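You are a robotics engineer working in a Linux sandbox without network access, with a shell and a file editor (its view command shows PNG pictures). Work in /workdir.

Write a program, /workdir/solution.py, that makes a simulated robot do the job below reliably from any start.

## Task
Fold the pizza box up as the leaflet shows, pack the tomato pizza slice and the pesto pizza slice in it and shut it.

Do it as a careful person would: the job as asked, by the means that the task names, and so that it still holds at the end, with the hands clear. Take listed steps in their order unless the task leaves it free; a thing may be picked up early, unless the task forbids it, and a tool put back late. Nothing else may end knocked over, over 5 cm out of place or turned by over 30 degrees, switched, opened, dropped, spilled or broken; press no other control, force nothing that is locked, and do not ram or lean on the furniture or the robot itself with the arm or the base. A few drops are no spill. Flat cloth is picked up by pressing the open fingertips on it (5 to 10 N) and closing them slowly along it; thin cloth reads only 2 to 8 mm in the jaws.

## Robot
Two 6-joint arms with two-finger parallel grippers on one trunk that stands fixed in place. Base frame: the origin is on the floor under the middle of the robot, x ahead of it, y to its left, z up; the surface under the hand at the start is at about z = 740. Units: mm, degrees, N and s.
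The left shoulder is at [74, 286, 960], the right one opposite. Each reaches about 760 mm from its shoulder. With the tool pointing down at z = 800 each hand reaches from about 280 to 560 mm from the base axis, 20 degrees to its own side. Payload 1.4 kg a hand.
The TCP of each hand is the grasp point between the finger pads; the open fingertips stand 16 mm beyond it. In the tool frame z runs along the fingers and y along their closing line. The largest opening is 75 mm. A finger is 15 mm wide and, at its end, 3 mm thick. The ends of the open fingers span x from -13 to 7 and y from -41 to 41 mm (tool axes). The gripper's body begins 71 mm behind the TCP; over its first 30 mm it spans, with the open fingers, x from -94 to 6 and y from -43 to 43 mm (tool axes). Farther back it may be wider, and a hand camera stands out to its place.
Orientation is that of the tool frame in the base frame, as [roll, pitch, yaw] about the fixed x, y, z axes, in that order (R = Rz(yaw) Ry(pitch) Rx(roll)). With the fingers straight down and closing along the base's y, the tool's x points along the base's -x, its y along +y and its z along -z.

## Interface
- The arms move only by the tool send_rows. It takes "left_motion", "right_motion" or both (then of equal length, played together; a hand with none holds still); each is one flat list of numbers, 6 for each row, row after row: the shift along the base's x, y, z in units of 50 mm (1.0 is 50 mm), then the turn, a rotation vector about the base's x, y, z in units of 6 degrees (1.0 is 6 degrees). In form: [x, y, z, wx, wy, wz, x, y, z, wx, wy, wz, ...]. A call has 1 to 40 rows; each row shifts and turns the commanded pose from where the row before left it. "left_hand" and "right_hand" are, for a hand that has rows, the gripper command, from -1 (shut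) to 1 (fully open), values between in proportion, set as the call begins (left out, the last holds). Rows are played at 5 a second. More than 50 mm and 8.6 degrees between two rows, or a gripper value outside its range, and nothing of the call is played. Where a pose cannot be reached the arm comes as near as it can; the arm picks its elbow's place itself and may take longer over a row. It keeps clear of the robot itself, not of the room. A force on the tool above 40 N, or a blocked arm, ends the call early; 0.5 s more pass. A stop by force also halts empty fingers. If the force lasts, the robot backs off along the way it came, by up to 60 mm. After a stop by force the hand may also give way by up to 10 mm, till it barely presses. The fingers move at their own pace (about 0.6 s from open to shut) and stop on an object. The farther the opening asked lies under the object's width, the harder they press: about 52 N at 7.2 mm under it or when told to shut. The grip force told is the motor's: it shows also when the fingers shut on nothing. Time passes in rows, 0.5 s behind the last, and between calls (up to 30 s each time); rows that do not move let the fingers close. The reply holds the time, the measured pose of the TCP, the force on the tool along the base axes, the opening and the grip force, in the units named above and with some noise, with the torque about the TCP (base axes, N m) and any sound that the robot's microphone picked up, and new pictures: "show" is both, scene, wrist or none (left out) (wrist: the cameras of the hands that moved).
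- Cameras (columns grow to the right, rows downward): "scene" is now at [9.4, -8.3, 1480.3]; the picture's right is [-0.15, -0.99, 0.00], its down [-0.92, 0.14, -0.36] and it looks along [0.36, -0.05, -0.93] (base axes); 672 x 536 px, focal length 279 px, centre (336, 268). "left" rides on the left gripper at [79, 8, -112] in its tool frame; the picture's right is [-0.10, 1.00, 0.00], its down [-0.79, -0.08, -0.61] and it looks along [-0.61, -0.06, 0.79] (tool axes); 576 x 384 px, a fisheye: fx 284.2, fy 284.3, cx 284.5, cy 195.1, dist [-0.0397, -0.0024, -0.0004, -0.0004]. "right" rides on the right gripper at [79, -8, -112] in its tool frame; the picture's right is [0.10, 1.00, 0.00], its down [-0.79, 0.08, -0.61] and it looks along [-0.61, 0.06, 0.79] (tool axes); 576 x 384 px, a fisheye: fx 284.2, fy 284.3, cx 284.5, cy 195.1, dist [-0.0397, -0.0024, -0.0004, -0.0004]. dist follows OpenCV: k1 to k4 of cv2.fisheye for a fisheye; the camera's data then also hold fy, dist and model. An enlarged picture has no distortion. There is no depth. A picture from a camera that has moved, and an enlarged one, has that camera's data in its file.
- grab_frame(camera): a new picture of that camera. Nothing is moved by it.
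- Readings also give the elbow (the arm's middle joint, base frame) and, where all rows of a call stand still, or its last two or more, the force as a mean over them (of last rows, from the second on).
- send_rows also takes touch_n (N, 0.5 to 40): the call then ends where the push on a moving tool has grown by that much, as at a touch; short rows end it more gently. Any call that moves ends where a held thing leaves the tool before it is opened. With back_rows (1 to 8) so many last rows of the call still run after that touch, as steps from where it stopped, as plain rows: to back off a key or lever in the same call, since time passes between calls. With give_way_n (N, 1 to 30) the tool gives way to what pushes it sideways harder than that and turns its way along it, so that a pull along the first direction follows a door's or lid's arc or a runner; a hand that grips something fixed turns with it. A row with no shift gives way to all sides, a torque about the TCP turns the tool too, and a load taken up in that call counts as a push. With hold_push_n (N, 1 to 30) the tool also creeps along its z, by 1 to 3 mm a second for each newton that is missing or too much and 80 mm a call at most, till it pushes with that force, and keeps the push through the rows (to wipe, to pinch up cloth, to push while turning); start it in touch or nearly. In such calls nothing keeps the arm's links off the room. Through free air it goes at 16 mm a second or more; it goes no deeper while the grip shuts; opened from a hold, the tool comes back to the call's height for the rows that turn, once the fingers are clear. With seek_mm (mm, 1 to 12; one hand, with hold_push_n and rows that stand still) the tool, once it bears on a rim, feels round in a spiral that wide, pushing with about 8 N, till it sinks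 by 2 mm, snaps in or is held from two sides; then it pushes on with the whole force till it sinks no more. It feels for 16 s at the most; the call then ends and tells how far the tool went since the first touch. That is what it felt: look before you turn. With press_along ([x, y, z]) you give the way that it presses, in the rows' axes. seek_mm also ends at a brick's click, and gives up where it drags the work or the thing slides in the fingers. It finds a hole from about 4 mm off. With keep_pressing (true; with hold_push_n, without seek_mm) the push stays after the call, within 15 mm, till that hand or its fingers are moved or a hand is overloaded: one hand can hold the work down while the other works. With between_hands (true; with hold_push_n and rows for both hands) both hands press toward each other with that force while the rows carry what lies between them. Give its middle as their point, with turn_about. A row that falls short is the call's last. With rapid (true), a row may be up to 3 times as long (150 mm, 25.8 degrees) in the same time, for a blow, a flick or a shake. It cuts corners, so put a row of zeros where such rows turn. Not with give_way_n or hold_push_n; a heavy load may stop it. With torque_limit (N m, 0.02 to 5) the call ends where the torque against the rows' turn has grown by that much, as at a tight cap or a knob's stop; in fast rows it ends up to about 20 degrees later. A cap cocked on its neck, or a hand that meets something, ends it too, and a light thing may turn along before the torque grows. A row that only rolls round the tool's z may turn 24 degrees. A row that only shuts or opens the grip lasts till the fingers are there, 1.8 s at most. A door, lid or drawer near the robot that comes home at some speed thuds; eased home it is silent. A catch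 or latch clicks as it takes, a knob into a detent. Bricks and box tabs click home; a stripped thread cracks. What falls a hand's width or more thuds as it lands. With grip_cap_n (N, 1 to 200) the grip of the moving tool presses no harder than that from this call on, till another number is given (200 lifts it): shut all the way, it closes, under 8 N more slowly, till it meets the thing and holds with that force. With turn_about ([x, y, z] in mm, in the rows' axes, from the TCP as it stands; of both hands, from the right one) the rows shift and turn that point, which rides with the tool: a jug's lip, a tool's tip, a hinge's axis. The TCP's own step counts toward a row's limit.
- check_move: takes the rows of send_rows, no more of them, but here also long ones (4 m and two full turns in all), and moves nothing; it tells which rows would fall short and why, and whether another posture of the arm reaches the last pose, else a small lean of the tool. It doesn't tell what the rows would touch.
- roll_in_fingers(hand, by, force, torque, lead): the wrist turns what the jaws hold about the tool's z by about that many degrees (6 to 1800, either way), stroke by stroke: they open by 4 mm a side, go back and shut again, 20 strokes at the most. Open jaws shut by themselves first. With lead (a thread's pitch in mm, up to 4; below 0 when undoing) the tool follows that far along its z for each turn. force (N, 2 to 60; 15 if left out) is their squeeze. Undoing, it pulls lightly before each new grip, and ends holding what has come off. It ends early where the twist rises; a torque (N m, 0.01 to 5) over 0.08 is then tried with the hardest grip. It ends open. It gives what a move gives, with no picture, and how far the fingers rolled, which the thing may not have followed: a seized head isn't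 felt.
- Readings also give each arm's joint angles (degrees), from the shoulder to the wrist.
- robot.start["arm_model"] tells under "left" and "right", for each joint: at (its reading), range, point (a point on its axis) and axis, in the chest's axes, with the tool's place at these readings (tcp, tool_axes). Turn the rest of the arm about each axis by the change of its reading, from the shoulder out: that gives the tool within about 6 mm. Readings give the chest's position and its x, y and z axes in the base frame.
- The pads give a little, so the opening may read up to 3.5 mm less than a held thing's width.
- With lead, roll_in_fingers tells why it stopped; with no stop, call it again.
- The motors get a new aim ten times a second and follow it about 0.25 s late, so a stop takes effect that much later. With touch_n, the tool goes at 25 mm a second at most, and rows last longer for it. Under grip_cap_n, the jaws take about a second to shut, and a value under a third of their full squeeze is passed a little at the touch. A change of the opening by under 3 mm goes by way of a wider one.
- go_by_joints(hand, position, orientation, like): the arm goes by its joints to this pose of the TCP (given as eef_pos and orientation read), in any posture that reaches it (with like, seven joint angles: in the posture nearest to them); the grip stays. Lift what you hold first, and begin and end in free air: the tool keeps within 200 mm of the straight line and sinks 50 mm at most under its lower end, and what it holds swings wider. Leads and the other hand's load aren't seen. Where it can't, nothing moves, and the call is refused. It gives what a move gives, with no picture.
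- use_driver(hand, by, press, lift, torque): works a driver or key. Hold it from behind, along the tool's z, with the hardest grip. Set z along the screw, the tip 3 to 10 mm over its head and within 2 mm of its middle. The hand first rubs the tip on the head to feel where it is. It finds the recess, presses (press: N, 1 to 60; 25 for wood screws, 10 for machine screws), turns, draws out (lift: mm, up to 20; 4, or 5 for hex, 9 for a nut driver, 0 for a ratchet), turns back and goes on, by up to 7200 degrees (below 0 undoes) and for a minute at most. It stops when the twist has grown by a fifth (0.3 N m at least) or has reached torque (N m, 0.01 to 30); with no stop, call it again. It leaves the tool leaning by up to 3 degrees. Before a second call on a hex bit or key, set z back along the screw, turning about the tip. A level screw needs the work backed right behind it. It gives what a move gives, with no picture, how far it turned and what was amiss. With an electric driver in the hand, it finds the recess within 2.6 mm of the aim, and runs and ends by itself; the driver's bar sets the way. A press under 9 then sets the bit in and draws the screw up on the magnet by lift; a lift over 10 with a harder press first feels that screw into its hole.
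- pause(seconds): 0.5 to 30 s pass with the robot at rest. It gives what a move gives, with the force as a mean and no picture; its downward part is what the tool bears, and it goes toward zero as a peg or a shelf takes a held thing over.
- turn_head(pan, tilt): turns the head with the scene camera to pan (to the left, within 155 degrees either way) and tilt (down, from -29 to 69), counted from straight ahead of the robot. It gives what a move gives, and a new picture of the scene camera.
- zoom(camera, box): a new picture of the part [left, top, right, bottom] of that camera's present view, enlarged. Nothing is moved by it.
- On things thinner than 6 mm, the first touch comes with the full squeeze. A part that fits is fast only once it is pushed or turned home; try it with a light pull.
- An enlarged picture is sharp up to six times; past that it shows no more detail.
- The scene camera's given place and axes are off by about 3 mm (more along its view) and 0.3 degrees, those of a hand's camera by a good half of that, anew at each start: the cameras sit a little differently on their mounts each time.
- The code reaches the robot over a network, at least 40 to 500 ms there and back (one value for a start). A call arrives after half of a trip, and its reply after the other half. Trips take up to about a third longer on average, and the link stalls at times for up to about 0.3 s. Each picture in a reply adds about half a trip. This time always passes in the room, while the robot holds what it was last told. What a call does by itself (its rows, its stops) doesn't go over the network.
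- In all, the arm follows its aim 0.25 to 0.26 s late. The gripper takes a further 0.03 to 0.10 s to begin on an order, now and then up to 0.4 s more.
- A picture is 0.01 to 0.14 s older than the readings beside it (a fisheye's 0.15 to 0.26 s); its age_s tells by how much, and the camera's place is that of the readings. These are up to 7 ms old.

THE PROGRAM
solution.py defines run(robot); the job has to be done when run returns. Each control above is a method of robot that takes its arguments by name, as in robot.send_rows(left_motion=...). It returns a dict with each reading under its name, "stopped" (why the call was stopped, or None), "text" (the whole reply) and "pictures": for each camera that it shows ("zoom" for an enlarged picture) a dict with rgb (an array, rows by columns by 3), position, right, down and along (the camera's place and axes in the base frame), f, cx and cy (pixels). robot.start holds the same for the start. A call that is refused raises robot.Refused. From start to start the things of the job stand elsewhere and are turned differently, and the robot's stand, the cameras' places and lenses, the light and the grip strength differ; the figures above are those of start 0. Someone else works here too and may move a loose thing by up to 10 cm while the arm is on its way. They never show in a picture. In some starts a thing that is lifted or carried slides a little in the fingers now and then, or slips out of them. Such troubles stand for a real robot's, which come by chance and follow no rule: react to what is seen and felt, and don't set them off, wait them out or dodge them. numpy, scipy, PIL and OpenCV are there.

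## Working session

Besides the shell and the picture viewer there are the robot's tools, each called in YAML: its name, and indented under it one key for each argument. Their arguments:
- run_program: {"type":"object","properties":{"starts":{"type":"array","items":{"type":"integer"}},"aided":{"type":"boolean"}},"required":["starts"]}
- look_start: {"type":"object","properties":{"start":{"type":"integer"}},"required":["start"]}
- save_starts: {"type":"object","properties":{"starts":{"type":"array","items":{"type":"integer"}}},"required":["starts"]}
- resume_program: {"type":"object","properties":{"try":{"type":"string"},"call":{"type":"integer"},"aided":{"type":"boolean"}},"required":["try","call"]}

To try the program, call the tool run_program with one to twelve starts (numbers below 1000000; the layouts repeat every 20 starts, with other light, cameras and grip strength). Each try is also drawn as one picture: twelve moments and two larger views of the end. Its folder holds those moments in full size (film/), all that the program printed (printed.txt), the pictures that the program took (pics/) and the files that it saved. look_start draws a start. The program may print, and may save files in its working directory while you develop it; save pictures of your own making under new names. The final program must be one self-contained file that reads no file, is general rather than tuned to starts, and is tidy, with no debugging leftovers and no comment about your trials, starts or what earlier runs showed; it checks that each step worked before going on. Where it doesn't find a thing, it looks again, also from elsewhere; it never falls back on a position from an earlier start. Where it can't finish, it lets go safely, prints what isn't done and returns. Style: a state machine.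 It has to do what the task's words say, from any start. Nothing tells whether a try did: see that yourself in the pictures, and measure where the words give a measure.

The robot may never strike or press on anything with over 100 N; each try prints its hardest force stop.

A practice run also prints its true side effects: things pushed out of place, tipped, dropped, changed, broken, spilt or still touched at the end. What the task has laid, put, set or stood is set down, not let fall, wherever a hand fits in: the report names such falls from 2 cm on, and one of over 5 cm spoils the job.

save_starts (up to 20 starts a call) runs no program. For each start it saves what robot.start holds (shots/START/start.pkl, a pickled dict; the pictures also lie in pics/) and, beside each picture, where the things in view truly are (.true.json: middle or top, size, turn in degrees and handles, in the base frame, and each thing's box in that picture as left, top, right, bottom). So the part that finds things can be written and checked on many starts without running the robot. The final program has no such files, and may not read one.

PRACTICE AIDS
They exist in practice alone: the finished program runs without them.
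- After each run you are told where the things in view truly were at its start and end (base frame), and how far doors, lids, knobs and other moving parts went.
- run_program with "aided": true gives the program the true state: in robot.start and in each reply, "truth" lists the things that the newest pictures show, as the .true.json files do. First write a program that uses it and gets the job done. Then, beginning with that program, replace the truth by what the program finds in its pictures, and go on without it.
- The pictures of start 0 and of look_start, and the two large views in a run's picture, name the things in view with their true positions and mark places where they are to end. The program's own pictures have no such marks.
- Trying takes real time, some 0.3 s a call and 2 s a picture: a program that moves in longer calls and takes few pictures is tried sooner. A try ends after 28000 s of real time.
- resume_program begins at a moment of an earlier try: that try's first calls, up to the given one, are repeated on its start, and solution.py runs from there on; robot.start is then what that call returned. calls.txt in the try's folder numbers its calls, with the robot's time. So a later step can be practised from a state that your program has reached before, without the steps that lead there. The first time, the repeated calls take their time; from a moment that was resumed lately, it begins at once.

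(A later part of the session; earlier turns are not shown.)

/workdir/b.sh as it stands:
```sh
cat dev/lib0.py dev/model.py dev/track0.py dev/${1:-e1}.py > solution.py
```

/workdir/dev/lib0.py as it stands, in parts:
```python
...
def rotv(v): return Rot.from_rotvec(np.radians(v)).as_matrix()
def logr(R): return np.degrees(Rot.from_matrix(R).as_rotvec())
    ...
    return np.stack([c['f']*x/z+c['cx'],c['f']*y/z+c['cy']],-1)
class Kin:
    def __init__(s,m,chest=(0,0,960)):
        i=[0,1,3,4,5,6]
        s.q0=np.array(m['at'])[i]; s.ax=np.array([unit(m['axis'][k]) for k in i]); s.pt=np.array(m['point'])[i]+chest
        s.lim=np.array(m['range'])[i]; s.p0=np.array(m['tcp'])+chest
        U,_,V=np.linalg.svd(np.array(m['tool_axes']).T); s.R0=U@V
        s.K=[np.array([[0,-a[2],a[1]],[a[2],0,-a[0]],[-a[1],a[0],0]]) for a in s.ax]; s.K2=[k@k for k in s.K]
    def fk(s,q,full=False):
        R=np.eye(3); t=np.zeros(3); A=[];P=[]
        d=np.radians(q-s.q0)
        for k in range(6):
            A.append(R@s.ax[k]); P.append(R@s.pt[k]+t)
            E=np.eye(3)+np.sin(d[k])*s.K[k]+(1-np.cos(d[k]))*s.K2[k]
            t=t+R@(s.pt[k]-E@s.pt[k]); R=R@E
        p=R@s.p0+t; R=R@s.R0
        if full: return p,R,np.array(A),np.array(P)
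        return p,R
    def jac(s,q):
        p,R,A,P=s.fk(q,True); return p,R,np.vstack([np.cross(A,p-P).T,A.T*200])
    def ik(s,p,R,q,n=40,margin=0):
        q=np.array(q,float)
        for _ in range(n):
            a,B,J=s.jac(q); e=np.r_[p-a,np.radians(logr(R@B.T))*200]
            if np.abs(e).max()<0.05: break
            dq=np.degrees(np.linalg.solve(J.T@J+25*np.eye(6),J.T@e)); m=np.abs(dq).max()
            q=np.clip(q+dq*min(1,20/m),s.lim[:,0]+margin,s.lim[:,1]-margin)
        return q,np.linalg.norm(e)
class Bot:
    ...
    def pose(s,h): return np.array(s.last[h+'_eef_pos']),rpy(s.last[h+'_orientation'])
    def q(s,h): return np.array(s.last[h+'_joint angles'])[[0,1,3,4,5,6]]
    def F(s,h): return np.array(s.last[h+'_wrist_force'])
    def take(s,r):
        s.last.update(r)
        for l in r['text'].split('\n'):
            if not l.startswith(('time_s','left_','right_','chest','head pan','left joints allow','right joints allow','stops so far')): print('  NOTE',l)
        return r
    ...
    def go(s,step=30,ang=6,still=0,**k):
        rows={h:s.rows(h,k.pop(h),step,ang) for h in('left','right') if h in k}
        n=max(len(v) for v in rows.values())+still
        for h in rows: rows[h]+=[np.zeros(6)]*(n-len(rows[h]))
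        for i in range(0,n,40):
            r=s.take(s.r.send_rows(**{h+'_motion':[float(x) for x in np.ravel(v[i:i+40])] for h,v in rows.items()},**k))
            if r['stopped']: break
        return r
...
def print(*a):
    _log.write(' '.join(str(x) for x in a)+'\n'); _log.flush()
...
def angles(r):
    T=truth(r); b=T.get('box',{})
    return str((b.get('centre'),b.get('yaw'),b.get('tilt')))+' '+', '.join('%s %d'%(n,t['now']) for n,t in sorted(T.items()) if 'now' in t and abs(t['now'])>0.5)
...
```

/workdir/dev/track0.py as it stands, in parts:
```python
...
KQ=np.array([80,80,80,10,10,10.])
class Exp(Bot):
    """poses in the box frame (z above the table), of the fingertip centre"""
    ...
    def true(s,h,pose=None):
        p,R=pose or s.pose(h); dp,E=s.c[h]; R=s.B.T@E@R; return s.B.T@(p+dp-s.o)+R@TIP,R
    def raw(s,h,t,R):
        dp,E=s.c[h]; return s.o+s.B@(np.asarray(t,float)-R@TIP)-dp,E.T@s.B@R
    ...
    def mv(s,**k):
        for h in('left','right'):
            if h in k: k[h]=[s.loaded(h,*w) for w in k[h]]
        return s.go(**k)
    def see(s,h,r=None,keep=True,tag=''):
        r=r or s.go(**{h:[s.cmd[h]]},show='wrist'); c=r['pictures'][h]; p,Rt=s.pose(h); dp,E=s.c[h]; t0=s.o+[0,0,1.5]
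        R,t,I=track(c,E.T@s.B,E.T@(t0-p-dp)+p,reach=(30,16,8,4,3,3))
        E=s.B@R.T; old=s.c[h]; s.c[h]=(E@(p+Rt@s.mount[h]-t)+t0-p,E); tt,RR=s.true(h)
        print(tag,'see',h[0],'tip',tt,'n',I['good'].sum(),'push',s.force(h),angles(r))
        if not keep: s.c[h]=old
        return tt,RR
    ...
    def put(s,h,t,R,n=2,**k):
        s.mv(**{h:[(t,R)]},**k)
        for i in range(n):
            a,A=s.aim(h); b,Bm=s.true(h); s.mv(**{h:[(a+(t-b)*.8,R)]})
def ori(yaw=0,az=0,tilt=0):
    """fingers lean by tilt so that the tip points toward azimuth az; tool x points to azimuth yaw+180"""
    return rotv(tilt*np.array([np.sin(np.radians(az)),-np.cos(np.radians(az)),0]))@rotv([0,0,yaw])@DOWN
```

```bash
cd /workdir && cat $(ls -d runs/*|tail -1)/log.txt
```

```text
P28 tip [128.6   3.9  -5.5] err [-64.3  39.  -75.6] 106.6 [10.4 12.  -0.9] dq [0.1 8.7 3.9 2.  6.4 0.2] F [-0.7  0.7 25.8] t 9.4
6 tip [126.5   1.9  -6.4] err [-83.2  45.5 -73.3] 119.8 [11.4 15.9 -0.8] dq [ 0.   8.4  4.4  5.8  5.9 -0.3] F [ 0.7 -0.8 25.4] t 10.4
12 tip [124.5   3.   -9.5] err [-101.9   49.3  -70.8] 133.5 [11.8 19.7 -1. ] dq [ 0.1  8.   4.9  9.5  4.8 -0.8] F [ 0.6 -0.5 25.4] t 11.3
  NOTE stopped in row 1 (left hand): the arm was blocked (hand on something outside); the commanded pose is now the measured one
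18 tip [133.3  -1.1  -0.4] err [-129.8   58.1  -82.4] 164.3 [13.7 25.5 -1.3] dq [ 0.2  8.8  5.7 13.9  4.1 -1.3] F [-0.8  2.3  6.4] t 12.7
P20 tip [123.6   4.9  -3.6] err [-37.9  25.6 -57. ] 73.1 [6.6 6.8 0.2] dq [-0.1  5.9  3.6 -1.   4.2  0.7] F [-1.3  1.4 23.9] t 18.2
6 tip [119.8   3.3  -4.9] err [-49.4  30.2 -56. ] 80.5 [ 8.   8.9 -0.2] dq [0.1 5.8 3.7 1.4 4.9 0.2] F [ 0.1  0.4 24.2] t 19.2
12 tip [118.6   3.8  -5.5] err [-62.9  33.2 -57.4] 91.3 [ 8.5 11.5 -0.3] dq [ 0.2  5.9  4.1  3.7  4.4 -0.1] F [-1.9  0.8 25.7] t 20.1
18 tip [117.9   4.1  -6.7] err [-76.   36.5 -60.1] 103.5 [ 8.7 14.1 -0.5] dq [ 0.2  5.9  4.6  5.7  3.4 -0.5] F [-2.   1.4 26.4] t 21.0
24 tip [115.8   4.7 -10.8] err [-86.3  39.4 -61.3] 113.0 [ 9.2 16.6 -0.9] dq [ 0.2  5.9  4.3  8.4  2.6 -1.2] F [-4.6  1.7 26.8] t 22.0
30 tip [115.4   4.8 -11.5] err [-96.5  42.8 -67.3] 125.2 [ 9.4 19.1 -1.4] dq [-0.1  6.2  4.4 10.3  1.2 -1.8] F [-6.4  3.4 30.9] t 22.9
36 tip [115.8   5.8 -12.3] err [-105.    44.9  -74.4] 136.3 [10.1 21.7 -2.1] dq [-0.1  6.6  3.9 12.9  0.3 -2.4] F [-7.5  2.9 29.9] t 23.8
42 tip [116.2   4.1 -12.5] err [-110.7   49.3  -82.9] 146.8 [11.1 24.5 -2.7] dq [-0.6  6.9  3.2 15.9 -1.1 -3.2] F [-12.8   5.   34.3] t 24.8
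  NOTE stopped in row 1 (left hand): the force on the tool passed its limit at 42 N (the readings are from after the stop); the commanded pose is now the measured one
48 tip [126.5   2.6   0.1] err [-123.6   52.5 -105.1] 170.6 [13.5 25.4 -4.8] dq [ 0.2  9.7  5.  12.5 -0.6 -5. ] F [-5.7  2.4  7.1] t 25.8
P14 tip [123.4   0.8  -2.1] err [-22.6  20.2 -41.7] 51.6 [5.  2.6 1.8] dq [-0.1  2.6  5.3 -3.9  3.8  2.1] F [-1.1 -0.3 18. ] t 31.4
6 tip [123.4   0.4  -2.7] err [-33.3  22.6 -42. ] 58.1 [6.1 4.  1.8] dq [ 0.3  2.4  6.1 -2.7  4.5  2.3] F [ 0.2  1.8 21.3] t 32.3
12 tip [122.2   0.2  -2.8] err [-42.1  25.2 -44.2] 66.1 [6.2 6.2 1.6] dq [ 0.2  3.1  5.5 -0.6  3.9  1.7] F [-0.6  1.4 21.7] t 33.2
18 tip [120.8   0.6  -3.5] err [-50.2  27.2 -47.1] 74.0 [6.3 7.8 1.4] dq [0.3 3.5 5.5 0.6 3.5 1.3] F [-1.1  2.7 21.9] t 34.3
24 tip [121.    0.7  -3.7] err [-58.7  29.3 -51.8] 83.6 [6.9 9.6 1.2] dq [0.4 4.  5.4 2.1 3.3 1. ] F [-4.6  1.8 26. ] t 35.3
30 tip [120.1   0.8  -4.9] err [-64.9  31.5 -56.3] 91.5 [ 6.7 10.9  0.8] dq [0.3 4.5 5.5 2.7 2.4 0.4] F [-7.5  4.8 28.3] t 36.2
36 tip [118.    1.6  -8.9] err [-67.8  32.7 -58.8] 95.6 [ 6.9 12.5  0.2] dq [ 0.1  5.   4.6  4.6  1.5 -0.3] F [-10.6   5.   29.2] t 37.1
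42 tip [117.9   1.6  -9.6] err [-70.8  34.2 -65.1] 102.1 [ 7.3 14.2 -0.4] dq [-0.1  5.7  3.7  6.3  0.6 -1. ] F [-14.    6.8  31.5] t 38.0
  NOTE stopped in row 1 (left hand): the force on the tool passed its limit at 46 N (the readings are from after the stop); the commanded pose is now the measured one
48 tip [125.9  -3.2   0.4] err [-79.7  39.7 -82.3] 121.2 [ 9.4 15.7 -1.7] dq [-0.2  7.8  4.5  5.1  0.7 -2.7] F [ 1.3 -0.4  0.7] t 39.1
P10 tip [126.3   4.3  -1.5] err [-15.4  10.7 -30.4] 35.7 [3.2 1.5 1.3] dq [ 0.3  1.8  4.  -3.4  2.5  1.7] F [-0.7  0.4 13.4] t 44.5
P20 tip [123.5   5.8  -4.1] err [-38.2  24.5 -56.5] 72.5 [7.1 5.3 0.7] dq [ 0.4  4.5  5.9 -3.3  5.1  1.8] F [-0.1  0.1 22.2] t 46.3
P25 tip [122.1   5.7  -5.5] err [-50.4  32.6 -68.2] 90.8 [9.  7.3 0.4] dq [ 0.3  5.9  6.8 -3.   6.2  1.8] F [-0.2  0.7 28.6] t 47.6
P30 tip [119.1   6.7  -9.8] err [-61.5  39.7 -76. ] 105.5 [10.8  8.9  0. ] dq [ 0.3  7.   7.6 -2.7  7.4  1.8] F [-0.9 -0.4 31.1] t 49.0
  NOTE stopped in row 2 (left hand): the arm was blocked (hand on something outside); the commanded pose is now the measured one
P33 tip [124.7   2.4   0.6] err [-75.3  48.4 -93.4] 129.4 [13.5 11.2 -0.4] dq [ 0.5  8.9  8.7 -2.7  9.4  2. ] F [ 0.4 -0.5  0.8] t 50.3
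hold tip [131.2   3.3  -1.1] err [ 3.7 -3.   1.1] 4.9 [-1.  -0.5 -0. ] dq [-0.1  0.2 -0.5 -0.5 -0.8 -0.1] F [-3.3  3.4 10.6] t 53.6
  NOTE stopped in row 6 (left hand): the force on the tool passed its limit at 46 N (the readings are from after the stop); the commanded pose is now the measured one
holdroll tip [128.2   3.9   1.5] err [13.6 -3.6  0. ] 14.1 [-0.8 25.   0.5] dq [ -3.6  15.3 -36.5  44.5  -9.3  -1.1] F [-0.2  0.   0.8] t 55.5
[  0.4 -25.   -0.5]
after tip [130.1   3.3   2.4] err [11.8 -3.1 -0.9] 12.2 [-0.6 25.4  0.4] dq [ -3.6  15.3 -36.5  44.9  -9.2  -1.2] F [-1.4  0.3  0.7] t 56.7
```

```bash
cd /workdir && cat > dev/e3.py <<'E'
def run(robot):
    b=Exp(robot,(356,120,.8)); h='left'; y=150; X=125
    R0=ori(90); roll=lambda a:rotv([0,-a,0])@R0
    def log(tag,r):
        p,R=b.pose(h); c,C=b.cmd[h]; K=b.K[h]; q,_=K.ik(p,R,b.q(h)); qc,_=K.ik(c,C,q)
        a,B,A,P=K.fk(q,True); tau=np.cross(A,a-P)@b.F(h)/1000+A@b.last[h+'_moment']
        print(tag,'tip',b.true(h)[0],'lag %.0f %.0f'%(np.linalg.norm(c-p),np.linalg.norm(logr(C@R.T))),'dq',qc-q,'tau/K',-np.degrees(tau/KQ),'F',b.F(h),'t',b.last['time_s'])
    def reset():
        p,R=b.pose(h); b.cmd[h]=(p,R); b.go(left=[(p+[0,0,50],R)])
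        p,R=b.raw(h,[X,y,50],R0); b.take(robot.go_by_joints(hand=h,position=list(p),orientation=list(Rot.from_matrix(R).as_euler('xyz',degrees=True)))); b.cmd[h]=(p,R)
        log('reset',0); b.mv(left=[([X,y,0],roll(0))],step=15)
    b.mv(left=[([80,y,100],ori(45)),([X,y,40],roll(0))],left_hand=-1); reset()
    for P in (20,26,29,31,33,35,37,39,41):
        r=b.mv(left=[([X,y,0],roll(0),[0,0,-P])],step=10); log('P%d'%P,r)
        if r['stopped']: break
    reset(); b.mv(left=[([X,y,0],roll(0),[0,0,-26])],step=10)
    for a in range(4,49,4):
        r=b.mv(left=[([X,y,0],roll(a),[0,0,-26])],step=5); log(a,r)
        if r['stopped']: break
    reset(); b.mv(left=[([X,y,0],roll(0),[0,0,-26])],step=10)
    r=b.mv(left=[([X,y,0],roll(a),[0,0,-26]) for a in range(2,41,2)],step=30); log('one call',r)
    reset(); b.mv(left=[([X,y,0],roll(0),[0,0,-26])],step=10)
    for f in range(2,15,2):
        r=b.mv(left=[([X,y,0],roll(0),[-f,0,-26])],step=30); log('fx%d'%f,r)
        if r['stopped']: break
    reset(); b.mv(left=[([X,y,20],roll(0))])
E
sh b.sh e3
```

```text
(no output)
```

run_program:
  starts: [6]

```text
start 6: the program ran to its end; ended at 63 s after 44 calls; force stops 0; side effects: none; picture: runs/018_start6/film.png
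truly, at the start (base frame, mm): pizza box middle [356.0, 120.0, 741.0], turned 1.0 degrees; tomato pizza slice middle [458.0, -245.0, 763.0], turned -113.0 degrees; pizza box inside top [356.0, 122.0, 743.0], turned 1.0 degrees; pesto pizza slice middle [547.0, -290.0, 763.0], turned -120.0 degrees; pizza box lid flap middle [352.0, 421.0, 741.0], turned to 0.0 degrees (shut 90.0, open 0.0); pizza box lid middle [353.0, 326.0, 741.0], turned to 0.0 degrees (shut 90.0, open 0.0); pizza box right lid wing middle [444.0, 330.0, 741.0], turned to 0.0 degrees (shut 90.0, open 0.0); pizza box left lid wing middle [262.0, 327.0, 741.0], turned to 0.0 degrees (shut 90.0, open 0.0); slim beaker middle [400.0, -790.0, 796.0], turned -90.0 degrees; pizza box back wall middle [354.0, 226.0, 741.0], turned to -0.0 degrees (shut 90.0, open 0.0); pizza box right back ear middle [454.0, 226.0, 741.0], turned to 0.0 degrees (shut 90.0, open 0.0); beaker ring middle [256.0, -839.0, 748.0], turned -82.0 degrees; pizza box left back ear middle [255.0, 223.0, 741.0], turned to 0.0 degrees (shut 90.0, open 0.0); spacer tube middle [430.0, -900.0, 790.0], turned -90.0 degrees; leaflet middle [656.0, 231.0, 873.0], turned -80.0 degrees; serving board middle [502.0, -267.0, 746.0], turned -116.0 degrees
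truly, at the end (base frame, mm): pizza box middle [356.0, 120.0, 741.0], turned 1.0 degrees; tomato pizza slice middle [458.0, -245.0, 763.0], turned -113.0 degrees; pizza box inside top [356.0, 122.0, 743.0], turned 1.0 degrees; pesto pizza slice middle [547.0, -290.0, 763.0], turned -120.0 degrees; pizza box right back ear middle [454.0, 226.0, 741.0], turned to 0.0 degrees (shut 90.0, open 0.0); pizza box right lid wing middle [444.0, 330.0, 741.0], turned to 0.0 degrees (shut 90.0, open 0.0); pizza box back wall middle [354.0, 226.0, 741.0], turned to -0.0 degrees (shut 90.0, open 0.0); pizza box lid middle [353.0, 326.0, 741.0], turned to 0.0 degrees (shut 90.0, open 0.0); pizza box right side middle [456.0, 122.0, 741.0], turned to 0.0 degrees (shut 90.0, open 0.0); leaflet middle [656.0, 231.0, 873.0], turned -80.0 degrees; pizza box lid flap middle [352.0, 421.0, 741.0], turned to 0.0 degrees (shut 90.0, open 0.0); pizza box left lid wing middle [262.0, 327.0, 741.0], turned to 0.0 degrees (shut 90.0, open 0.0); pizza box left back ear middle [255.0, 223.0, 741.0], turned to 0.0 degrees (shut 90.0, open 0.0); pizza box right front ear middle [457.0, 16.0, 741.0], turned to 0.0 degrees (shut 90.0, open 0.0); pizza box left side middle [256.0, 119.0, 741.0], turned to 0.0 degrees (shut 90.0, open 0.0); pizza box front wall middle [358.0, 15.0, 741.0], turned to -0.0 degrees (shut 90.0, open 0.0)
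truly, parts that move: pizza box lid flap turns from 90 (shut) to 0 (open) degrees: 0 at the start, 0 to 0 on the way, 0 at the end; pizza box lid turns from 90 (shut) to 0 (open) degrees: 0 at the start, 0 to 0 on the way, 0 at the end; pizza box right lid wing turns from 90 (shut) to 0 (open) degrees: 0 at the start, 0 to 0 on the way, 0 at the end; pizza box left lid wing turns from 90 (shut) to 0 (open) degrees: 0 at the start, 0 to 0 on the way, 0 at the end; pizza box back wall turns from 90 (shut) to 0 (open) degrees: -0 at the start, -0 to -0 on the way, -0 at the end; pizza box right back ear turns from 90 (shut) to 0 (open) degrees: 0 at the start, 0 to 0 on the way, 0 at the end; pizza box left back ear turns from 90 (shut) to 0 (open) degrees: 0 at the start, 0 to 0 on the way, 0 at the end; pizza box right side turns from 90 (shut) to 0 (open) degrees: 0 at the start, 0 to 0 on the way, 0 at the end
```

```bash
cd /workdir && cat $(ls -d runs/*|tail -1)/log.txt
```

```text
reset tip [125.9 149.5  52.5] lag 3 0 dq [-0.2  0.2  0.3 -0.3 -0.2  0.1] tau/K [ 0.2  0.1  0.3  1.8 -0.6 -0.2] F [ 1.4  0.6 -0.2] t 6.3
P20 tip [122.5 151.6  -2.4] lag 64 9 dq [-0.   5.6  2.7 -0.1  4.4  0.1] tau/K [-0.3  5.4  2.8 -0.5  6.1  0.3] F [ 0.  -0.9 19.2] t 10.0
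P26 tip [121.4 151.7  -3.3] lag 82 12 dq [-0.   7.1  3.6 -0.3  5.9  0.1] tau/K [ 0.1  6.9  3.5 -0.9  5.9  0.5] F [-0.2  0.6 24.7] t 11.1
P29 tip [119.4 151.6  -4.7] lag 90 13 dq [-0.1  7.9  3.8 -0.3  6.6  0.1] tau/K [-0.2  7.6  3.7 -1.6  8.   0.4] F [-0.6 -0.6 27.2] t 12.0
P31 tip [118.6 151.7  -6.1] lag 95 14 dq [-0.   8.3  4.1 -0.3  7.2  0.2] tau/K [ 0.1  8.4  4.4  0.   7.9 -0. ] F [ 0.4  0.1 29.6] t 12.9
P33 tip [117.1 151.6  -9. ] lag 98 15 dq [-0.   8.3  4.5 -0.5  7.7  0.1] tau/K [-0.1  8.3  4.2 -0.6  8.3  0.2] F [ 0.4 -0.5 29.3] t 13.9
P35 tip [116.8 151.9  -9.3] lag 104 16 dq [ 0.   8.9  4.7 -0.4  8.2  0.2] tau/K [-0.4  8.5  4.3 -0.4  9.3  0.3] F [ 0.4 -1.2 30. ] t 14.9
P37 tip [116.8 151.9  -9.5] lag 111 17 dq [ 0.   9.5  4.8 -0.2  8.7  0.1] tau/K [-0.2  9.3  4.7 -0.6  9.6  0.1] F [ 0.5 -0.7 32.9] t 15.8
P39 tip [116.4 151.6 -10. ] lag 116 17 dq [-0.1 10.   5.1 -0.2  9.1  0.1] tau/K [ 0.   9.7  4.8 -1.3  9.3  0.4] F [-0.1  0.2 34.5] t 16.8
  NOTE stopped in row 1 (left hand): the arm was blocked (hand on something outside); the commanded pose is now the measured one
P41 tip [121.8 146.1   0.9] lag 135 20 dq [-0.1 11.7  5.9 -0.8 11.4  0.2] tau/K [ 0.3  0.2  0.1  0.4 -0.7 -0.1] F [0.2 0.9 0.4] t 17.6
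reset tip [122.5 148.3  46.6] lag 4 1 dq [-0.2 -0.4 -0.1 -0.1 -0.   0.1] tau/K [ 0.  -0.2 -0.6 -3.4 -0.3  0.5] F [-2.6  0.2  0.1] t 19.7
4 tip [118.8 152.4  -4.6] lag 88 14 dq [-0.   6.7  4.3  1.2  5.7 -0.4] tau/K [-0.1  7.   3.8  1.8  6.7 -0.3] F [ 0.4 -0.2 24.9] t 25.0
8 tip [117.5 152.2  -4.8] lag 97 16 dq [ 0.   6.8  4.2  3.9  5.9 -0.8] tau/K [ 0.2  7.1  4.1  4.9  6.1 -0.8] F [ 0.8  0.6 25.1] t 26.3
12 tip [116.9 152.1  -5.5] lag 108 18 dq [-0.   6.7  4.7  5.9  5.8 -1.2] tau/K [ 0.1  7.3  4.2  6.5  6.6 -1.2] F [ 0.2  0.3 26. ] t 27.6
16 tip [116.2 151.6  -6.1] lag 119 21 dq [-0.1  6.7  4.9  8.3  5.7 -1.7] tau/K [ 0.2  7.2  4.3  9.4  5.8 -1.4] F [ 0.6  0.6 25.4] t 29.0
20 tip [114.8 152.   -7.8] lag 128 23 dq [-0.1  6.6  5.1 10.3  5.5 -2. ] tau/K [ 0.4  6.9  4.1 10.5  4.8 -2. ] F [-0.2  1.4 24.9] t 30.3
24 tip [114.  151.8  -9.6] lag 139 25 dq [-0.1  6.4  5.2 12.6  5.5 -2.5] tau/K [-0.3  6.8  4.3 13.2  6.6 -2.3] F [ 0.7 -1.  24.1] t 31.6
  NOTE stopped in row 3 (left hand): the arm was blocked (hand on something outside); the commanded pose is now the measured one
28 tip [128.4 148.8   2.5] lag 167 32 dq [-0.1  7.5  4.8 18.4  6.4 -3.3] tau/K [-0.2  0.4  0.4  1.4  0.8 -0.1] F [ 0.4 -0.7  1.3] t 33.5
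reset tip [124.3 151.1  51.2] lag 2 0 dq [ 0.2  0.5 -0.5  0.2  0.   0.1] tau/K [-0.1 -0.2 -0.6 -3.4 -0.   0.7] F [-2.5 -0.1  0.3] t 35.9
  NOTE stopped in row 20 (left hand): the arm was blocked (hand on something outside); the commanded pose is now the measured one
one call tip [124.7 151.2  -0.3] lag 190 37 dq [ 0.   7.2  4.1 25.2  5.1 -4.8] tau/K [ 0.3  1.2 -0.   1.8  0.2 -0.1] F [-3.5  1.3  6.1] t 45.2
reset tip [124.4 151.3  50.5] lag 2 0 dq [ 0.2  0.1 -0.1 -0.1  0.1  0. ] tau/K [ 0.  -0.3 -0.6 -3.4 -0.   0.5] F [-2.5  0.1 -0.1] t 47.9
fx2 tip [117.9 152.5  -4.4] lag 92 15 dq [ 0.2  7.3  4.1  2.   6.1 -0.5] tau/K [ 0.3  7.2  4.2  2.7  5.7 -0.2] F [ 2.5  1.1 24.4] t 52.9
fx4 tip [117.1 152.7  -4.6] lag 105 18 dq [ 0.3  7.6  4.6  5.   6.1 -1. ] tau/K [ 0.1  7.4  4.4  4.   6.7 -0. ] F [ 3.2  0.3 24.5] t 53.8
fx6 tip [116.1 152.5  -4.6] lag 118 22 dq [ 0.3  7.9  5.1  7.7  6.3 -1.3] tau/K [ 0.1  7.9  5.3  8.3  7.3 -1.5] F [ 6.5 -0.1 24.8] t 54.7
fx8 tip [114.2 151.9  -6.9] lag 130 25 dq [ 0.3  7.9  5.8 10.5  6.3 -1.8] tau/K [ 0.4  7.7  5.2  8.3  6.3 -1.5] F [ 6.4  0.8 23.8] t 55.8
fx10 tip [112.8 151.5  -8.7] lag 142 29 dq [ 0.3  7.9  6.3 13.4  6.3 -2.4] tau/K [ 0.3  7.9  5.7 11.6  6.3 -1.7] F [ 8.6  0.4 23.1] t 56.8
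  NOTE stopped in row 1 (left hand): the arm was blocked (hand on something outside); the commanded pose is now the measured one
fx12 tip [130.2 149.7   0.4] lag 174 36 dq [ 0.5  9.3  7.1 18.8  7.6 -3.3] tau/K [ 0.1  0.1  0.3  1.9 -0.1 -0.2] F [ 1.4  0.2 -0.5] t 58.3
reset tip [121.9 149.8  46.1] lag 5 1 dq [-0.  -0.4 -0.4  0.  -0.  -0.3] tau/K [ 0.  -0.4 -0.6 -2.8 -0.5  0.6] F [-2.   0.3 -0.5] t 60.3
```

```bash
cd /workdir && cat > dev/e2.py <<'E'
def run(robot):
    b=Exp(robot,(356,120,.8)); h='left'; y=0
    grip=lambda w:2*w/75-1
    R0=ori(90); s=np.sign(R0[0,1])
    roll=lambda a:rotv([0,-a,0])@R0
    def pose(xi,w,a,F,frac=1):
        R=roll(a); return (np.array([xi,y,3.+3*np.sin(np.radians(max(a,0)))])+R@[0,s*w/2,0],R,F,np.array([0,-s*w/2*frac,16]))
    def log(tag,r):
        w=b.last['left_grip_width']; t,R=b.true(h); K=b.K[h]; q,_=K.ik(*b.pose(h),b.q(h)); qc,_=K.ik(*b.cmd[h],q)
        print(tag,'in',t-R@[0,s*w/2,0],'w',w,'g',b.last['left_grasp_force'],'roll %.1f'%-logr(R@R0.T)[1],'dq',(qc-q)[[1,3,4]],'F',b.F(h),angles(r))
    xi=50; w=75; P=31
    r=b.mv(left=[([xi+w/2,y,55],roll(-2.5))],left_hand=grip(w),show='both')
    b.see(h); b.mv(left=[([xi+w/2,y,6],roll(-3))]); b.see(h)
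    b.put(h,np.array([xi+w/2,y,4]),roll(-3),n=1); b.mv(left=[([xi+w/2,y,-2],roll(-3))])
    for cyc,(cap,steps) in enumerate([(22,(5,10,14,18,22)),(22,(6,12,17,22)),(24,(8,16,22,27)),(24,(8,16,22,27)),(24,(8,16,22,27))]):
        print('cycle',cyc)
        r=b.mv(left=[pose(xi,75,-3.5,[0,0,-P],.7)],step=15,show='both'); log('press',r)
        w0=118-xi-(0,2,4,8,12)[cyc]
        r=b.mv(left=[pose(xi,w0,-3,[0,0,-P],.8)],left_hand=grip(w0-12),grip_cap_n=cap,still=4,show='both'); log('shut',r)
        w0=b.last['left_grip_width']
        for a in steps:
            w=b.last['left_grip_width']
            r=b.mv(left=[pose(xi,w,a,[0,0,-P],1.3)],step=15,show='both'); log(a,r)
            if r['stopped']: return
            if b.last['left_grasp_force']<8: break
        r=b.mv(left=[pose(xi,75,a,[0,0,-12])],left_hand=1,still=1,step=15,show='both'); log('open',r)
        b.mv(left=[pose(xi,75,-2,[0,0,-12])],step=15)
    b.mv(left=[pose(xi,75,0,None)]); r=b.mv(left=[([xi+37,y,70],roll(0))],step=10,show='both'); print(angles(r))
E
sh b.sh e2
```

```text
(no output)
```

run_program:
  starts: [6]
  aided: true

```text
start 6: the program ran to its end; ended at 57 s after 35 calls; force stops 1, the hardest at 40 N; side effects: none; picture: runs/019_start6/film.png
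truly, at the start (base frame, mm): pizza box middle [356.0, 120.0, 741.0], turned 1.0 degrees; tomato pizza slice middle [458.0, -245.0, 763.0], turned -113.0 degrees; pizza box inside top [356.0, 122.0, 743.0], turned 1.0 degrees; pesto pizza slice middle [547.0, -290.0, 763.0], turned -120.0 degrees; pizza box lid flap middle [352.0, 421.0, 741.0], turned to 0.0 degrees (shut 90.0, open 0.0); pizza box lid middle [353.0, 326.0, 741.0], turned to 0.0 degrees (shut 90.0, open 0.0); pizza box right lid wing middle [444.0, 330.0, 741.0], turned to 0.0 degrees (shut 90.0, open 0.0); pizza box left lid wing middle [262.0, 327.0, 741.0], turned to 0.0 degrees (shut 90.0, open 0.0); slim beaker middle [400.0, -790.0, 796.0], turned -90.0 degrees; pizza box back wall middle [354.0, 226.0, 741.0], turned to -0.0 degrees (shut 90.0, open 0.0); pizza box right back ear middle [454.0, 226.0, 741.0], turned to 0.0 degrees (shut 90.0, open 0.0); beaker ring middle [256.0, -839.0, 748.0], turned -82.0 degrees; pizza box left back ear middle [255.0, 223.0, 741.0], turned to 0.0 degrees (shut 90.0, open 0.0); spacer tube middle [430.0, -900.0, 790.0], turned -90.0 degrees; leaflet middle [656.0, 231.0, 873.0], turned -80.0 degrees; serving board middle [502.0, -267.0, 746.0], turned -116.0 degrees
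truly, at the end (base frame, mm): pizza box middle [308.0, 138.0, 742.0], turned -4.0 degrees; tomato pizza slice middle [458.0, -245.0, 763.0], turned -113.0 degrees; pizza box inside top [308.0, 140.0, 743.0], turned -4.0 degrees; pesto pizza slice middle [547.0, -290.0, 763.0], turned -120.0 degrees; pizza box right side middle [408.0, 131.0, 742.0], turned to -0.0 degrees (shut 90.0, open 0.0); pizza box right front ear middle [401.0, 26.0, 742.0], turned to 0.0 degrees (shut 90.0, open 0.0); pizza box right back ear middle [415.0, 236.0, 742.0], turned to 0.4 degrees (shut 90.0, open 0.0); pizza box front wall middle [301.0, 33.0, 742.0], turned to 0.0 degrees (shut 90.0, open 0.0); leaflet middle [656.0, 231.0, 873.0], turned -80.0 degrees; pizza box wall top middle [300.0, 11.0, 742.0], turned to -0.0 degrees (shut 90.0, open 0.0); pizza box inner wall middle [298.0, -10.0, 742.0], turned to -0.0 degrees (shut 90.0, open 0.0); pizza box back wall middle [315.0, 243.0, 742.0], turned to -0.0 degrees (shut 90.0, open 0.0); slim beaker middle [400.0, -790.0, 796.0], turned -90.0 degrees; pizza box right lid wing middle [413.0, 340.0, 742.0], turned to 0.0 degrees (shut 90.0, open 0.0); pizza box left side middle [208.0, 145.0, 742.0], turned to 0.0 degrees (shut 90.0, open 0.0); pizza box left front ear middle [201.0, 39.0, 742.0], turned to 0.1 degrees (shut 90.0, open 0.0)
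truly, parts that move: pizza box lid flap turns from 90 (shut) to 0 (open) degrees: 0 at the start, 0 to 0 on the way, 0 at the end; pizza box lid turns from 90 (shut) to 0 (open) degrees: 0 at the start, 0 to 0 on the way, 0 at the end; pizza box right lid wing turns from 90 (shut) to 0 (open) degrees: 0 at the start, 0 to 0 on the way, 0 at the end; pizza box left lid wing turns from 90 (shut) to 0 (open) degrees: 0 at the start, 0 to 0 on the way, 0 at the end; pizza box back wall turns from 90 (shut) to 0 (open) degrees: -0 at the start, -0 to -0 on the way, -0 at the end; pizza box right back ear turns from 90 (shut) to 0 (open) degrees: 0 at the start, 0 to 0.4 on the way, 0.4 at the end; pizza box left back ear turns from 90 (shut) to 0 (open) degrees: 0 at the start, 0 to 0.1 on the way, 0.1 at the end; pizza box right side turns from 90 (shut) to 0 (open) degrees: 0 at the start, -0.1 to 0.1 on the way, -0 at the end
```

```bash
cd /workdir && cat $(ls -d runs/*|tail -1)/log.txt
```

```text
 see l tip [87.5  5.7 55.5] n 175 push [-0.2 -0.1  0.3] ([356.0, 120.0, 741.0], 1.0, 0) 
 see l tip [88.6  1.7  9.2] n 162 push [-0.2 -0.5 -0.7] ([356.0, 120.0, 741.0], 1.0, 0) 
cycle 0
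press in [49.5  5.9 -4. ] w 74.5 g 0.0 roll -2.7 dq [ 8.3 -3.3  8. ] F [-6.   0.9 30.2] ([356.0, 121.0, 741.0], 1.0, 0) 
  NOTE stopped in row 2 (left hand): the force on the tool passed its limit at 40 N (the readings are from after the stop); the commanded pose is now the measured one
shut in [51.8 -0.2  4. ] w 67.0 g 0.0 roll -3.0 dq [ 8.  -5.1  9.9] F [ 1.  -1.7  0.4] ([357.0, 120.0, 742.0], 1.0, 0) 
5 in [36.4 10.2  3.5] w 68.3 g 0.1 roll 1.6 dq [ 7.5 -5.5  8.7] F [ 2.1 -0.2 -1.2] ([352.0, 122.0, 741.0], 0.0, 0) 
open in [ 62.7 -19.3  37.7] w 75.3 g 0.0 roll 5.6 dq [ 5.2 -4.6  8. ] F [0.4 0.  0.1] ([352.0, 122.0, 741.0], 0.0, 0) 
cycle 1
press in [55.4 -0.2  2.6] w 75.2 g 0.1 roll -2.3 dq [ 8.2 -4.5  8.8] F [-1.2 -0.5  4.8] ([352.0, 122.0, 741.0], 0.0, 0) 
shut in [61.4  1.5  3. ] w 55.0 g 0.1 roll -2.0 dq [ 8.  -4.3  9. ] F [ 0.1 -0.5  2.1] ([354.0, 123.0, 741.0], 1.0, 0) 
6 in [25.  13.8  5.1] w 54.9 g 0.0 roll 0.0 dq [ 7.9 -6.1  8.4] F [ 1.9 -0.1 -1.2] ([337.0, 127.0, 742.0], -1.0, 0) 
open in [ 61.1 -19.4  38.6] w 74.6 g 0.0 roll 6.4 dq [ 5.4 -4.6  7.9] F [ 0.2  0.  -0.9] ([337.0, 127.0, 742.0], -1.0, 0) 
cycle 2
press in [56.4  0.9  2.5] w 74.6 g 0.0 roll -2.1 dq [ 8.2 -4.3  8.6] F [-1.1  0.4  4.6] ([337.0, 127.0, 742.0], -1.0, 0) 
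shut in [58.8  2.4  2.6] w 53.0 g 0.1 roll -2.4 dq [ 8.1 -4.3  9. ] F [-0.1  0.1  1. ] ([339.0, 127.0, 741.0], -1.0, 0) 
8 in [17.3 17.1  6.3] w 51.9 g 0.1 roll 0.0 dq [ 8.1 -6.7  8.2] F [ 2.1 -0.2 -0.9] ([330.0, 130.0, 742.0], -2.0, 0) 
open in [ 58.6 -18.6  40.2] w 74.7 g 0.1 roll 7.8 dq [ 5.7 -4.9  7.9] F [ 0.9 -1.  -0.3] ([330.0, 130.0, 742.0], -2.0, 0) 
cycle 3
press in [55.   1.7  3.1] w 74.6 g 0.2 roll -2.4 dq [ 8.3 -4.6  8.7] F [0.1 0.1 3.3] ([330.0, 130.0, 742.0], -2.0, 0) 
shut in [57.4  3.1  2.9] w 48.0 g 0.0 roll -2.7 dq [ 8.3 -4.2  8.9] F [ 1.6 -0.1  0.2] ([329.0, 130.0, 741.0], -2.0, 0) 
8 in [13.  17.2  7. ] w 48.0 g 0.1 roll -0.2 dq [ 8.6 -6.2  8. ] F [ 1.7 -1.  -0.9] ([315.0, 134.0, 742.0], -3.0, 0) 
open in [ 59.9 -18.7  41.3] w 74.8 g 0.0 roll 8.3 dq [ 5.9 -4.7  7.5] F [ 0.6  0.2 -0.1] ([315.0, 134.0, 742.0], -3.0, 0) 
cycle 4
press in [56.8  0.4  2.9] w 74.7 g 0.0 roll -2.2 dq [ 8.2 -4.4  8.9] F [ 0.4 -1.   4.3] ([315.0, 134.0, 742.0], -3.0, 0) 
shut in [56.4  4.1  3. ] w 46.1 g 0.1 roll -2.9 dq [ 8.2 -4.2  8.9] F [ 2.1 -1.   0.3] ([315.0, 135.0, 741.0], -3.0, 0) 
8 in [13.1 17.9  6.8] w 44.4 g 0.0 roll -0.3 dq [ 8.7 -6.   8. ] F [-0.1  0.4 -0.6] ([308.0, 138.0, 742.0], -4.0, 0) 
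open in [ 59.9 -19.3  42.2] w 74.8 g 0.1 roll 8.3 dq [ 6.  -4.8  7.8] F [-0.6  0.8 -0.9] ([308.0, 138.0, 742.0], -4.0, 0) 
([308.0, 138.0, 742.0], -4.0, 0) 
```

```bash
cd /workdir && python3 - <<'E'
s=open('dev/lib0.py').read()
s=s.replace("            if r['stopped']: break\n","            if r['stopped']:\n                if getattr(s,'strict',True): raise Halt(r['stopped'])\n                break\n")
s=s.replace("class Kin:","class Halt(Exception): pass\ndef run(robot):\n    try: main(robot)\n    except Halt as e: print('HALT',e)\nclass Kin:")
open('dev/lib0.py','w').write(s)
s=open('dev/e2.py').read()
s=s.replace('def run(','def main(').replace('P=31','P=26').replace('[(22,(5,10,14,18,22)),(22,(6,12,17,22)),(24,','[(20,(5,10,14,18)),(20,(6,12,17,22)),(21,').replace('(24,(8','(22,(8')
open('dev/e2.py','w').write(s)
E
sh b.sh e2
```

```text
(no output)
```

run_program:
  starts: [6]
  aided: true

```text
start 6: the program ran to its end; ended at 14 s after 10 calls; force stops 1, the hardest at 40 N; side effects: none; picture: runs/020_start6/film.png
truly, at the start (base frame, mm): pizza box middle [356.0, 120.0, 741.0], turned 1.0 degrees; tomato pizza slice middle [458.0, -245.0, 763.0], turned -113.0 degrees; pizza box inside top [356.0, 122.0, 743.0], turned 1.0 degrees; pesto pizza slice middle [547.0, -290.0, 763.0], turned -120.0 degrees; pizza box lid flap middle [352.0, 421.0, 741.0], turned to 0.0 degrees (shut 90.0, open 0.0); pizza box lid middle [353.0, 326.0, 741.0], turned to 0.0 degrees (shut 90.0, open 0.0); pizza box right lid wing middle [444.0, 330.0, 741.0], turned to 0.0 degrees (shut 90.0, open 0.0); pizza box left lid wing middle [262.0, 327.0, 741.0], turned to 0.0 degrees (shut 90.0, open 0.0); slim beaker middle [400.0, -790.0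, 796.0], turned -90.0 degrees; pizza box back wall middle [354.0, 226.0, 741.0], turned to -0.0 degrees (shut 90.0, open 0.0); pizza box right back ear middle [454.0, 226.0, 741.0], turned to 0.0 degrees (shut 90.0, open 0.0); beaker ring middle [256.0, -839.0, 748.0], turned -82.0 degrees; pizza box left back ear middle [255.0, 223.0, 741.0], turned to 0.0 degrees (shut 90.0, open 0.0); spacer tube middle [430.0, -900.0, 790.0], turned -90.0 degrees; leaflet middle [656.0, 231.0, 873.0], turned -80.0 degrees; serving board middle [502.0, -267.0, 746.0], turned -116.0 degrees
truly, at the end (base frame, mm): pizza box middle [358.0, 120.0, 741.0], turned 1.0 degrees; tomato pizza slice middle [458.0, -245.0, 763.0], turned -113.0 degrees; pizza box inside top [358.0, 122.0, 743.0], turned 1.0 degrees; pesto pizza slice middle [547.0, -290.0, 763.0], turned -120.0 degrees; pizza box right side middle [458.0, 122.0, 742.0], turned to 0.1 degrees (shut 90.0, open 0.0); pizza box right back ear middle [456.0, 226.0, 742.0], turned to 0.3 degrees (shut 90.0, open 0.0); pizza box right front ear middle [460.0, 16.0, 742.0], turned to 0.0 degrees (shut 90.0, open 0.0); pizza box back wall middle [356.0, 225.0, 741.0], turned to 0.0 degrees (shut 90.0, open 0.0); pizza box front wall middle [360.0, 15.0, 742.0], turned to 0.0 degrees (shut 90.0, open 0.0); pizza box wall top middle [360.0, -7.0, 742.0], turned to -0.0 degrees (shut 90.0, open 0.0); pizza box inner wall middle [360.0, -29.0, 742.0], turned to -0.0 degrees (shut 90.0, open 0.0); pizza box left side middle [258.0, 118.0, 742.0], turned to 0.0 degrees (shut 90.0, open 0.0); pizza box right lid wing middle [446.0, 329.0, 742.0], turned to 0.0 degrees (shut 90.0, open 0.0); pizza box left back ear middle [257.0, 223.0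, 742.0], turned to 0.2 degrees (shut 90.0, open 0.0); pizza box left front ear middle [260.0, 12.0, 742.0], turned to 0.0 degrees (shut 90.0, open 0.0); pizza box lid middle [355.0, 325.0, 741.0], turned to -0.0 degrees (shut 90.0, open 0.0)
truly, parts that move: pizza box lid flap turns from 90 (shut) to 0 (open) degrees: 0 at the start, 0 to 0 on the way, 0 at the end; pizza box lid turns from 90 (shut) to 0 (open) degrees: 0 at the start, 0 to 0 on the way, -0 at the end; pizza box right lid wing turns from 90 (shut) to 0 (open) degrees: 0 at the start, 0 to 0 on the way, 0 at the end; pizza box left lid wing turns from 90 (shut) to 0 (open) degrees: 0 at the start, 0 to 0 on the way, 0 at the end; pizza box back wall turns from 90 (shut) to 0 (open) degrees: -0 at the start, -0 to -0 on the way, 0 at the end; pizza box right back ear turns from 90 (shut) to 0 (open) degrees: 0 at the start, 0 to 0.3 on the way, 0.3 at the end; pizza box left back ear turns from 90 (shut) to 0 (open) degrees: 0 at the start, 0 to 0.2 on the way, 0.2 at the end; pizza box right side turns from 90 (shut) to 0 (open) degrees: 0 at the start, 0 to 0.1 on the way, 0.1 at the end
```

```bash
cd /workdir && cat $(ls -d runs/*|tail -1)/log.txt
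```

```text
 see l tip [87.5  5.7 55.5] n 175 push [-0.2 -0.1  0.3] ([356.0, 120.0, 741.0], 1.0, 0) 
 see l tip [88.9  1.7  8.8] n 164 push [-0.1 -0.5 -0.9] ([356.0, 120.0, 741.0], 1.0, 0) 
cycle 0
press in [51.9  6.4 -0.9] w 74.5 g 0.0 roll -2.4 dq [ 7.2 -2.9  6.4] F [-8.5  2.5 26.4] ([356.0, 121.0, 741.0], 1.0, 0) 
  NOTE stopped in row 2 (left hand): the force on the tool passed its limit at 40 N (the readings are from after the stop); the commanded pose is now the measured one
HALT stopped in row 2 (left hand): the force on the tool passed its limit at 40 N (the readings are from after the stop); the commanded pose is now the measured one
```

```bash
cd /workdir && cat > dev/e2.py <<'E'
def main(robot):
    b=Exp(robot,(356,120,.8)); h='left'
    grip=lambda w:2*w/75-1
    H=np.array([96,-83.2,0]); n=np.array([0,-1.,0]); ax=np.cross(n,[0,0,1.])
    R0=ori(0); s=np.sign(R0[:,1]@n)
    roll=lambda a:rotv(ax*a)@R0
    def pose(d,w,a,P,frac=1,z=3):
        R=roll(a); return (H-n*d+[0,0,z+3*np.sin(np.radians(max(a,0)))]+R@[0,s*w/2,0],R,[0,0,-P],np.array([0,-s*w/2*frac,16]))
    def log(tag,r):
        w=b.last['left_grip_width']; t,R=b.true(h); K=b.K[h]; q,_=K.ik(*b.pose(h),b.q(h)); qc,_=K.ik(*b.cmd[h],q)
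        print(tag,'in',t-R@[0,s*w/2,0]-H,'w',w,'g',b.last['left_grasp_force'],'roll %.1f'%(logr(R@R0.T)@ax),'dq',(qc-q)[[1,3,4]],'F',b.F(h),angles(r))
    def do(tag,*way,**k): r=b.mv(left=list(way),step=15,show='both',**k); log(tag,r)
    d=12; w=66; P=15
    b.mv(left=[pose(d,w,-3,0,z=55)],left_hand=grip(w)); b.see(h)
    b.mv(left=[pose(d,w,-3,0,z=9)]); b.see(h)
    b.mv(left=[pose(d,w,-3,0,z=0)])
    do('press',pose(d,w,-3.5,P,.7))
    do('shut',pose(d,58,-3.5,P,.8),left_hand=-1,grip_cap_n=10,still=4)
    for a in (8,16,24,32): do(a,pose(d,b.last['left_grip_width'],a,P))
    do('open',pose(d,66,32,8),left_hand=grip(66),still=1)
    do('back',pose(d,66,-2,8))
    do('shut',pose(d,54,-2,P),left_hand=-1,grip_cap_n=10,still=4)
    for a in (10,20,30): do(a,pose(d,b.last['left_grip_width'],a,P))
    do('open',pose(d,66,30,8),left_hand=grip(66),still=1)
    do('back',pose(d,66,-2,8))
    do('shut',pose(d,50,-2,P),left_hand=-1,grip_cap_n=10,still=4)
    for a in (10,20): do(a,pose(d,b.last['left_grip_width'],a,P))
    do('close',pose(2,3,10,6),left_hand=-1,grip_cap_n=40,still=6)
    for a in (0,20,40):
        do(('pinch',a),pose(1,3,a,4),left_hand=-1,grip_cap_n=40,still=2)
        do('open',pose(12,70,0,4),left_hand=grip(70),still=2)
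        do('close',pose(1,3,0,4),left_hand=-1,grip_cap_n=40,still=8)
E
sh b.sh e2
```

```text
(no output)
```

run_program:
  starts: [6]
  aided: true

```text
start 6: the program ran to its end; ended at 63 s after 33 calls; force stops 0; side effects: pizza right front ear is still touched; picture: runs/021_start6/film.png
truly, at the start (base frame, mm): pizza box middle [356.0, 120.0, 741.0], turned 1.0 degrees; tomato pizza slice middle [458.0, -245.0, 763.0], turned -113.0 degrees; pizza box inside top [356.0, 122.0, 743.0], turned 1.0 degrees; pesto pizza slice middle [547.0, -290.0, 763.0], turned -120.0 degrees; pizza box lid flap middle [352.0, 421.0, 741.0], turned to 0.0 degrees (shut 90.0, open 0.0); pizza box lid middle [353.0, 326.0, 741.0], turned to 0.0 degrees (shut 90.0, open 0.0); pizza box right lid wing middle [444.0, 330.0, 741.0], turned to 0.0 degrees (shut 90.0, open 0.0); pizza box left lid wing middle [262.0, 327.0, 741.0], turned to 0.0 degrees (shut 90.0, open 0.0); slim beaker middle [400.0, -790.0, 796.0], turned -90.0 degrees; pizza box back wall middle [354.0, 226.0, 741.0], turned to -0.0 degrees (shut 90.0, open 0.0); pizza box right back ear middle [454.0, 226.0, 741.0], turned to 0.0 degrees (shut 90.0, open 0.0); beaker ring middle [256.0, -839.0, 748.0], turned -82.0 degrees; pizza box left back ear middle [255.0, 223.0, 741.0], turned to 0.0 degrees (shut 90.0, open 0.0); spacer tube middle [430.0, -900.0, 790.0], turned -90.0 degrees; leaflet middle [656.0, 231.0, 873.0], turned -80.0 degrees; serving board middle [502.0, -267.0, 746.0], turned -116.0 degrees
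truly, at the end (base frame, mm): pizza box middle [352.0, 155.0, 742.0], turned 3.0 degrees; tomato pizza slice middle [458.0, -245.0, 763.0], turned -113.0 degrees; pizza box inside top [352.0, 156.0, 743.0], turned 3.0 degrees; pesto pizza slice middle [547.0, -290.0, 763.0], turned -120.0 degrees; pizza box right front ear middle [458.0, 54.0, 741.0], turned to -0.0 degrees (shut 90.0, open 0.0); pizza box wall top middle [359.0, 28.0, 742.0], turned to -0.0 degrees (shut 90.0, open 0.0); pizza box front wall middle [358.0, 50.0, 742.0], turned to 0.4 degrees (shut 90.0, open 0.0); pizza box inner wall middle [360.0, 6.0, 742.0], turned to -0.0 degrees (shut 90.0, open 0.0); pizza box right side middle [452.0, 160.0, 742.0], turned to 0.0 degrees (shut 90.0, open 0.0); pizza box left front ear middle [258.0, 44.0, 742.0], turned to 0.1 degrees (shut 90.0, open 0.0); pizza box right back ear middle [446.0, 264.0, 742.0], turned to 0.0 degrees (shut 90.0, open 0.0); pizza box left side middle [252.0, 149.0, 742.0], turned to -0.0 degrees (shut 90.0, open 0.0); pizza box back wall middle [347.0, 260.0, 742.0], turned to -0.0 degrees (shut 90.0, open 0.0); leaflet middle [656.0, 231.0, 873.0], turned -80.0 degrees; slim beaker middle [400.0, -790.0, 796.0], turned -90.0 degrees; pizza box left back ear middle [247.0, 254.0, 742.0], turned to 0.0 degrees (shut 90.0, open 0.0)
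truly, parts that move: pizza box lid flap turns from 90 (shut) to 0 (open) degrees: 0 at the start, 0 to 0 on the way, 0 at the end; pizza box lid turns from 90 (shut) to 0 (open) degrees: 0 at the start, 0 to 0 on the way, 0 at the end; pizza box right lid wing turns from 90 (shut) to 0 (open) degrees: 0 at the start, 0 to 0 on the way, 0 at the end; pizza box left lid wing turns from 90 (shut) to 0 (open) degrees: 0 at the start, 0 to 0 on the way, 0 at the end; pizza box back wall turns from 90 (shut) to 0 (open) degrees: -0 at the start, -0.2 to -0 on the way, -0 at the end; pizza box right back ear turns from 90 (shut) to 0 (open) degrees: 0 at the start, 0 to 0 on the way, 0 at the end; pizza box left back ear turns from 90 (shut) to 0 (open) degrees: 0 at the start, 0 to 0 on the way, 0 at the end; pizza box right front ear turns from 90 (shut) to 0 (open) degrees: 0 at the start, 0 to 36.1 on the way, -0 at the end
```

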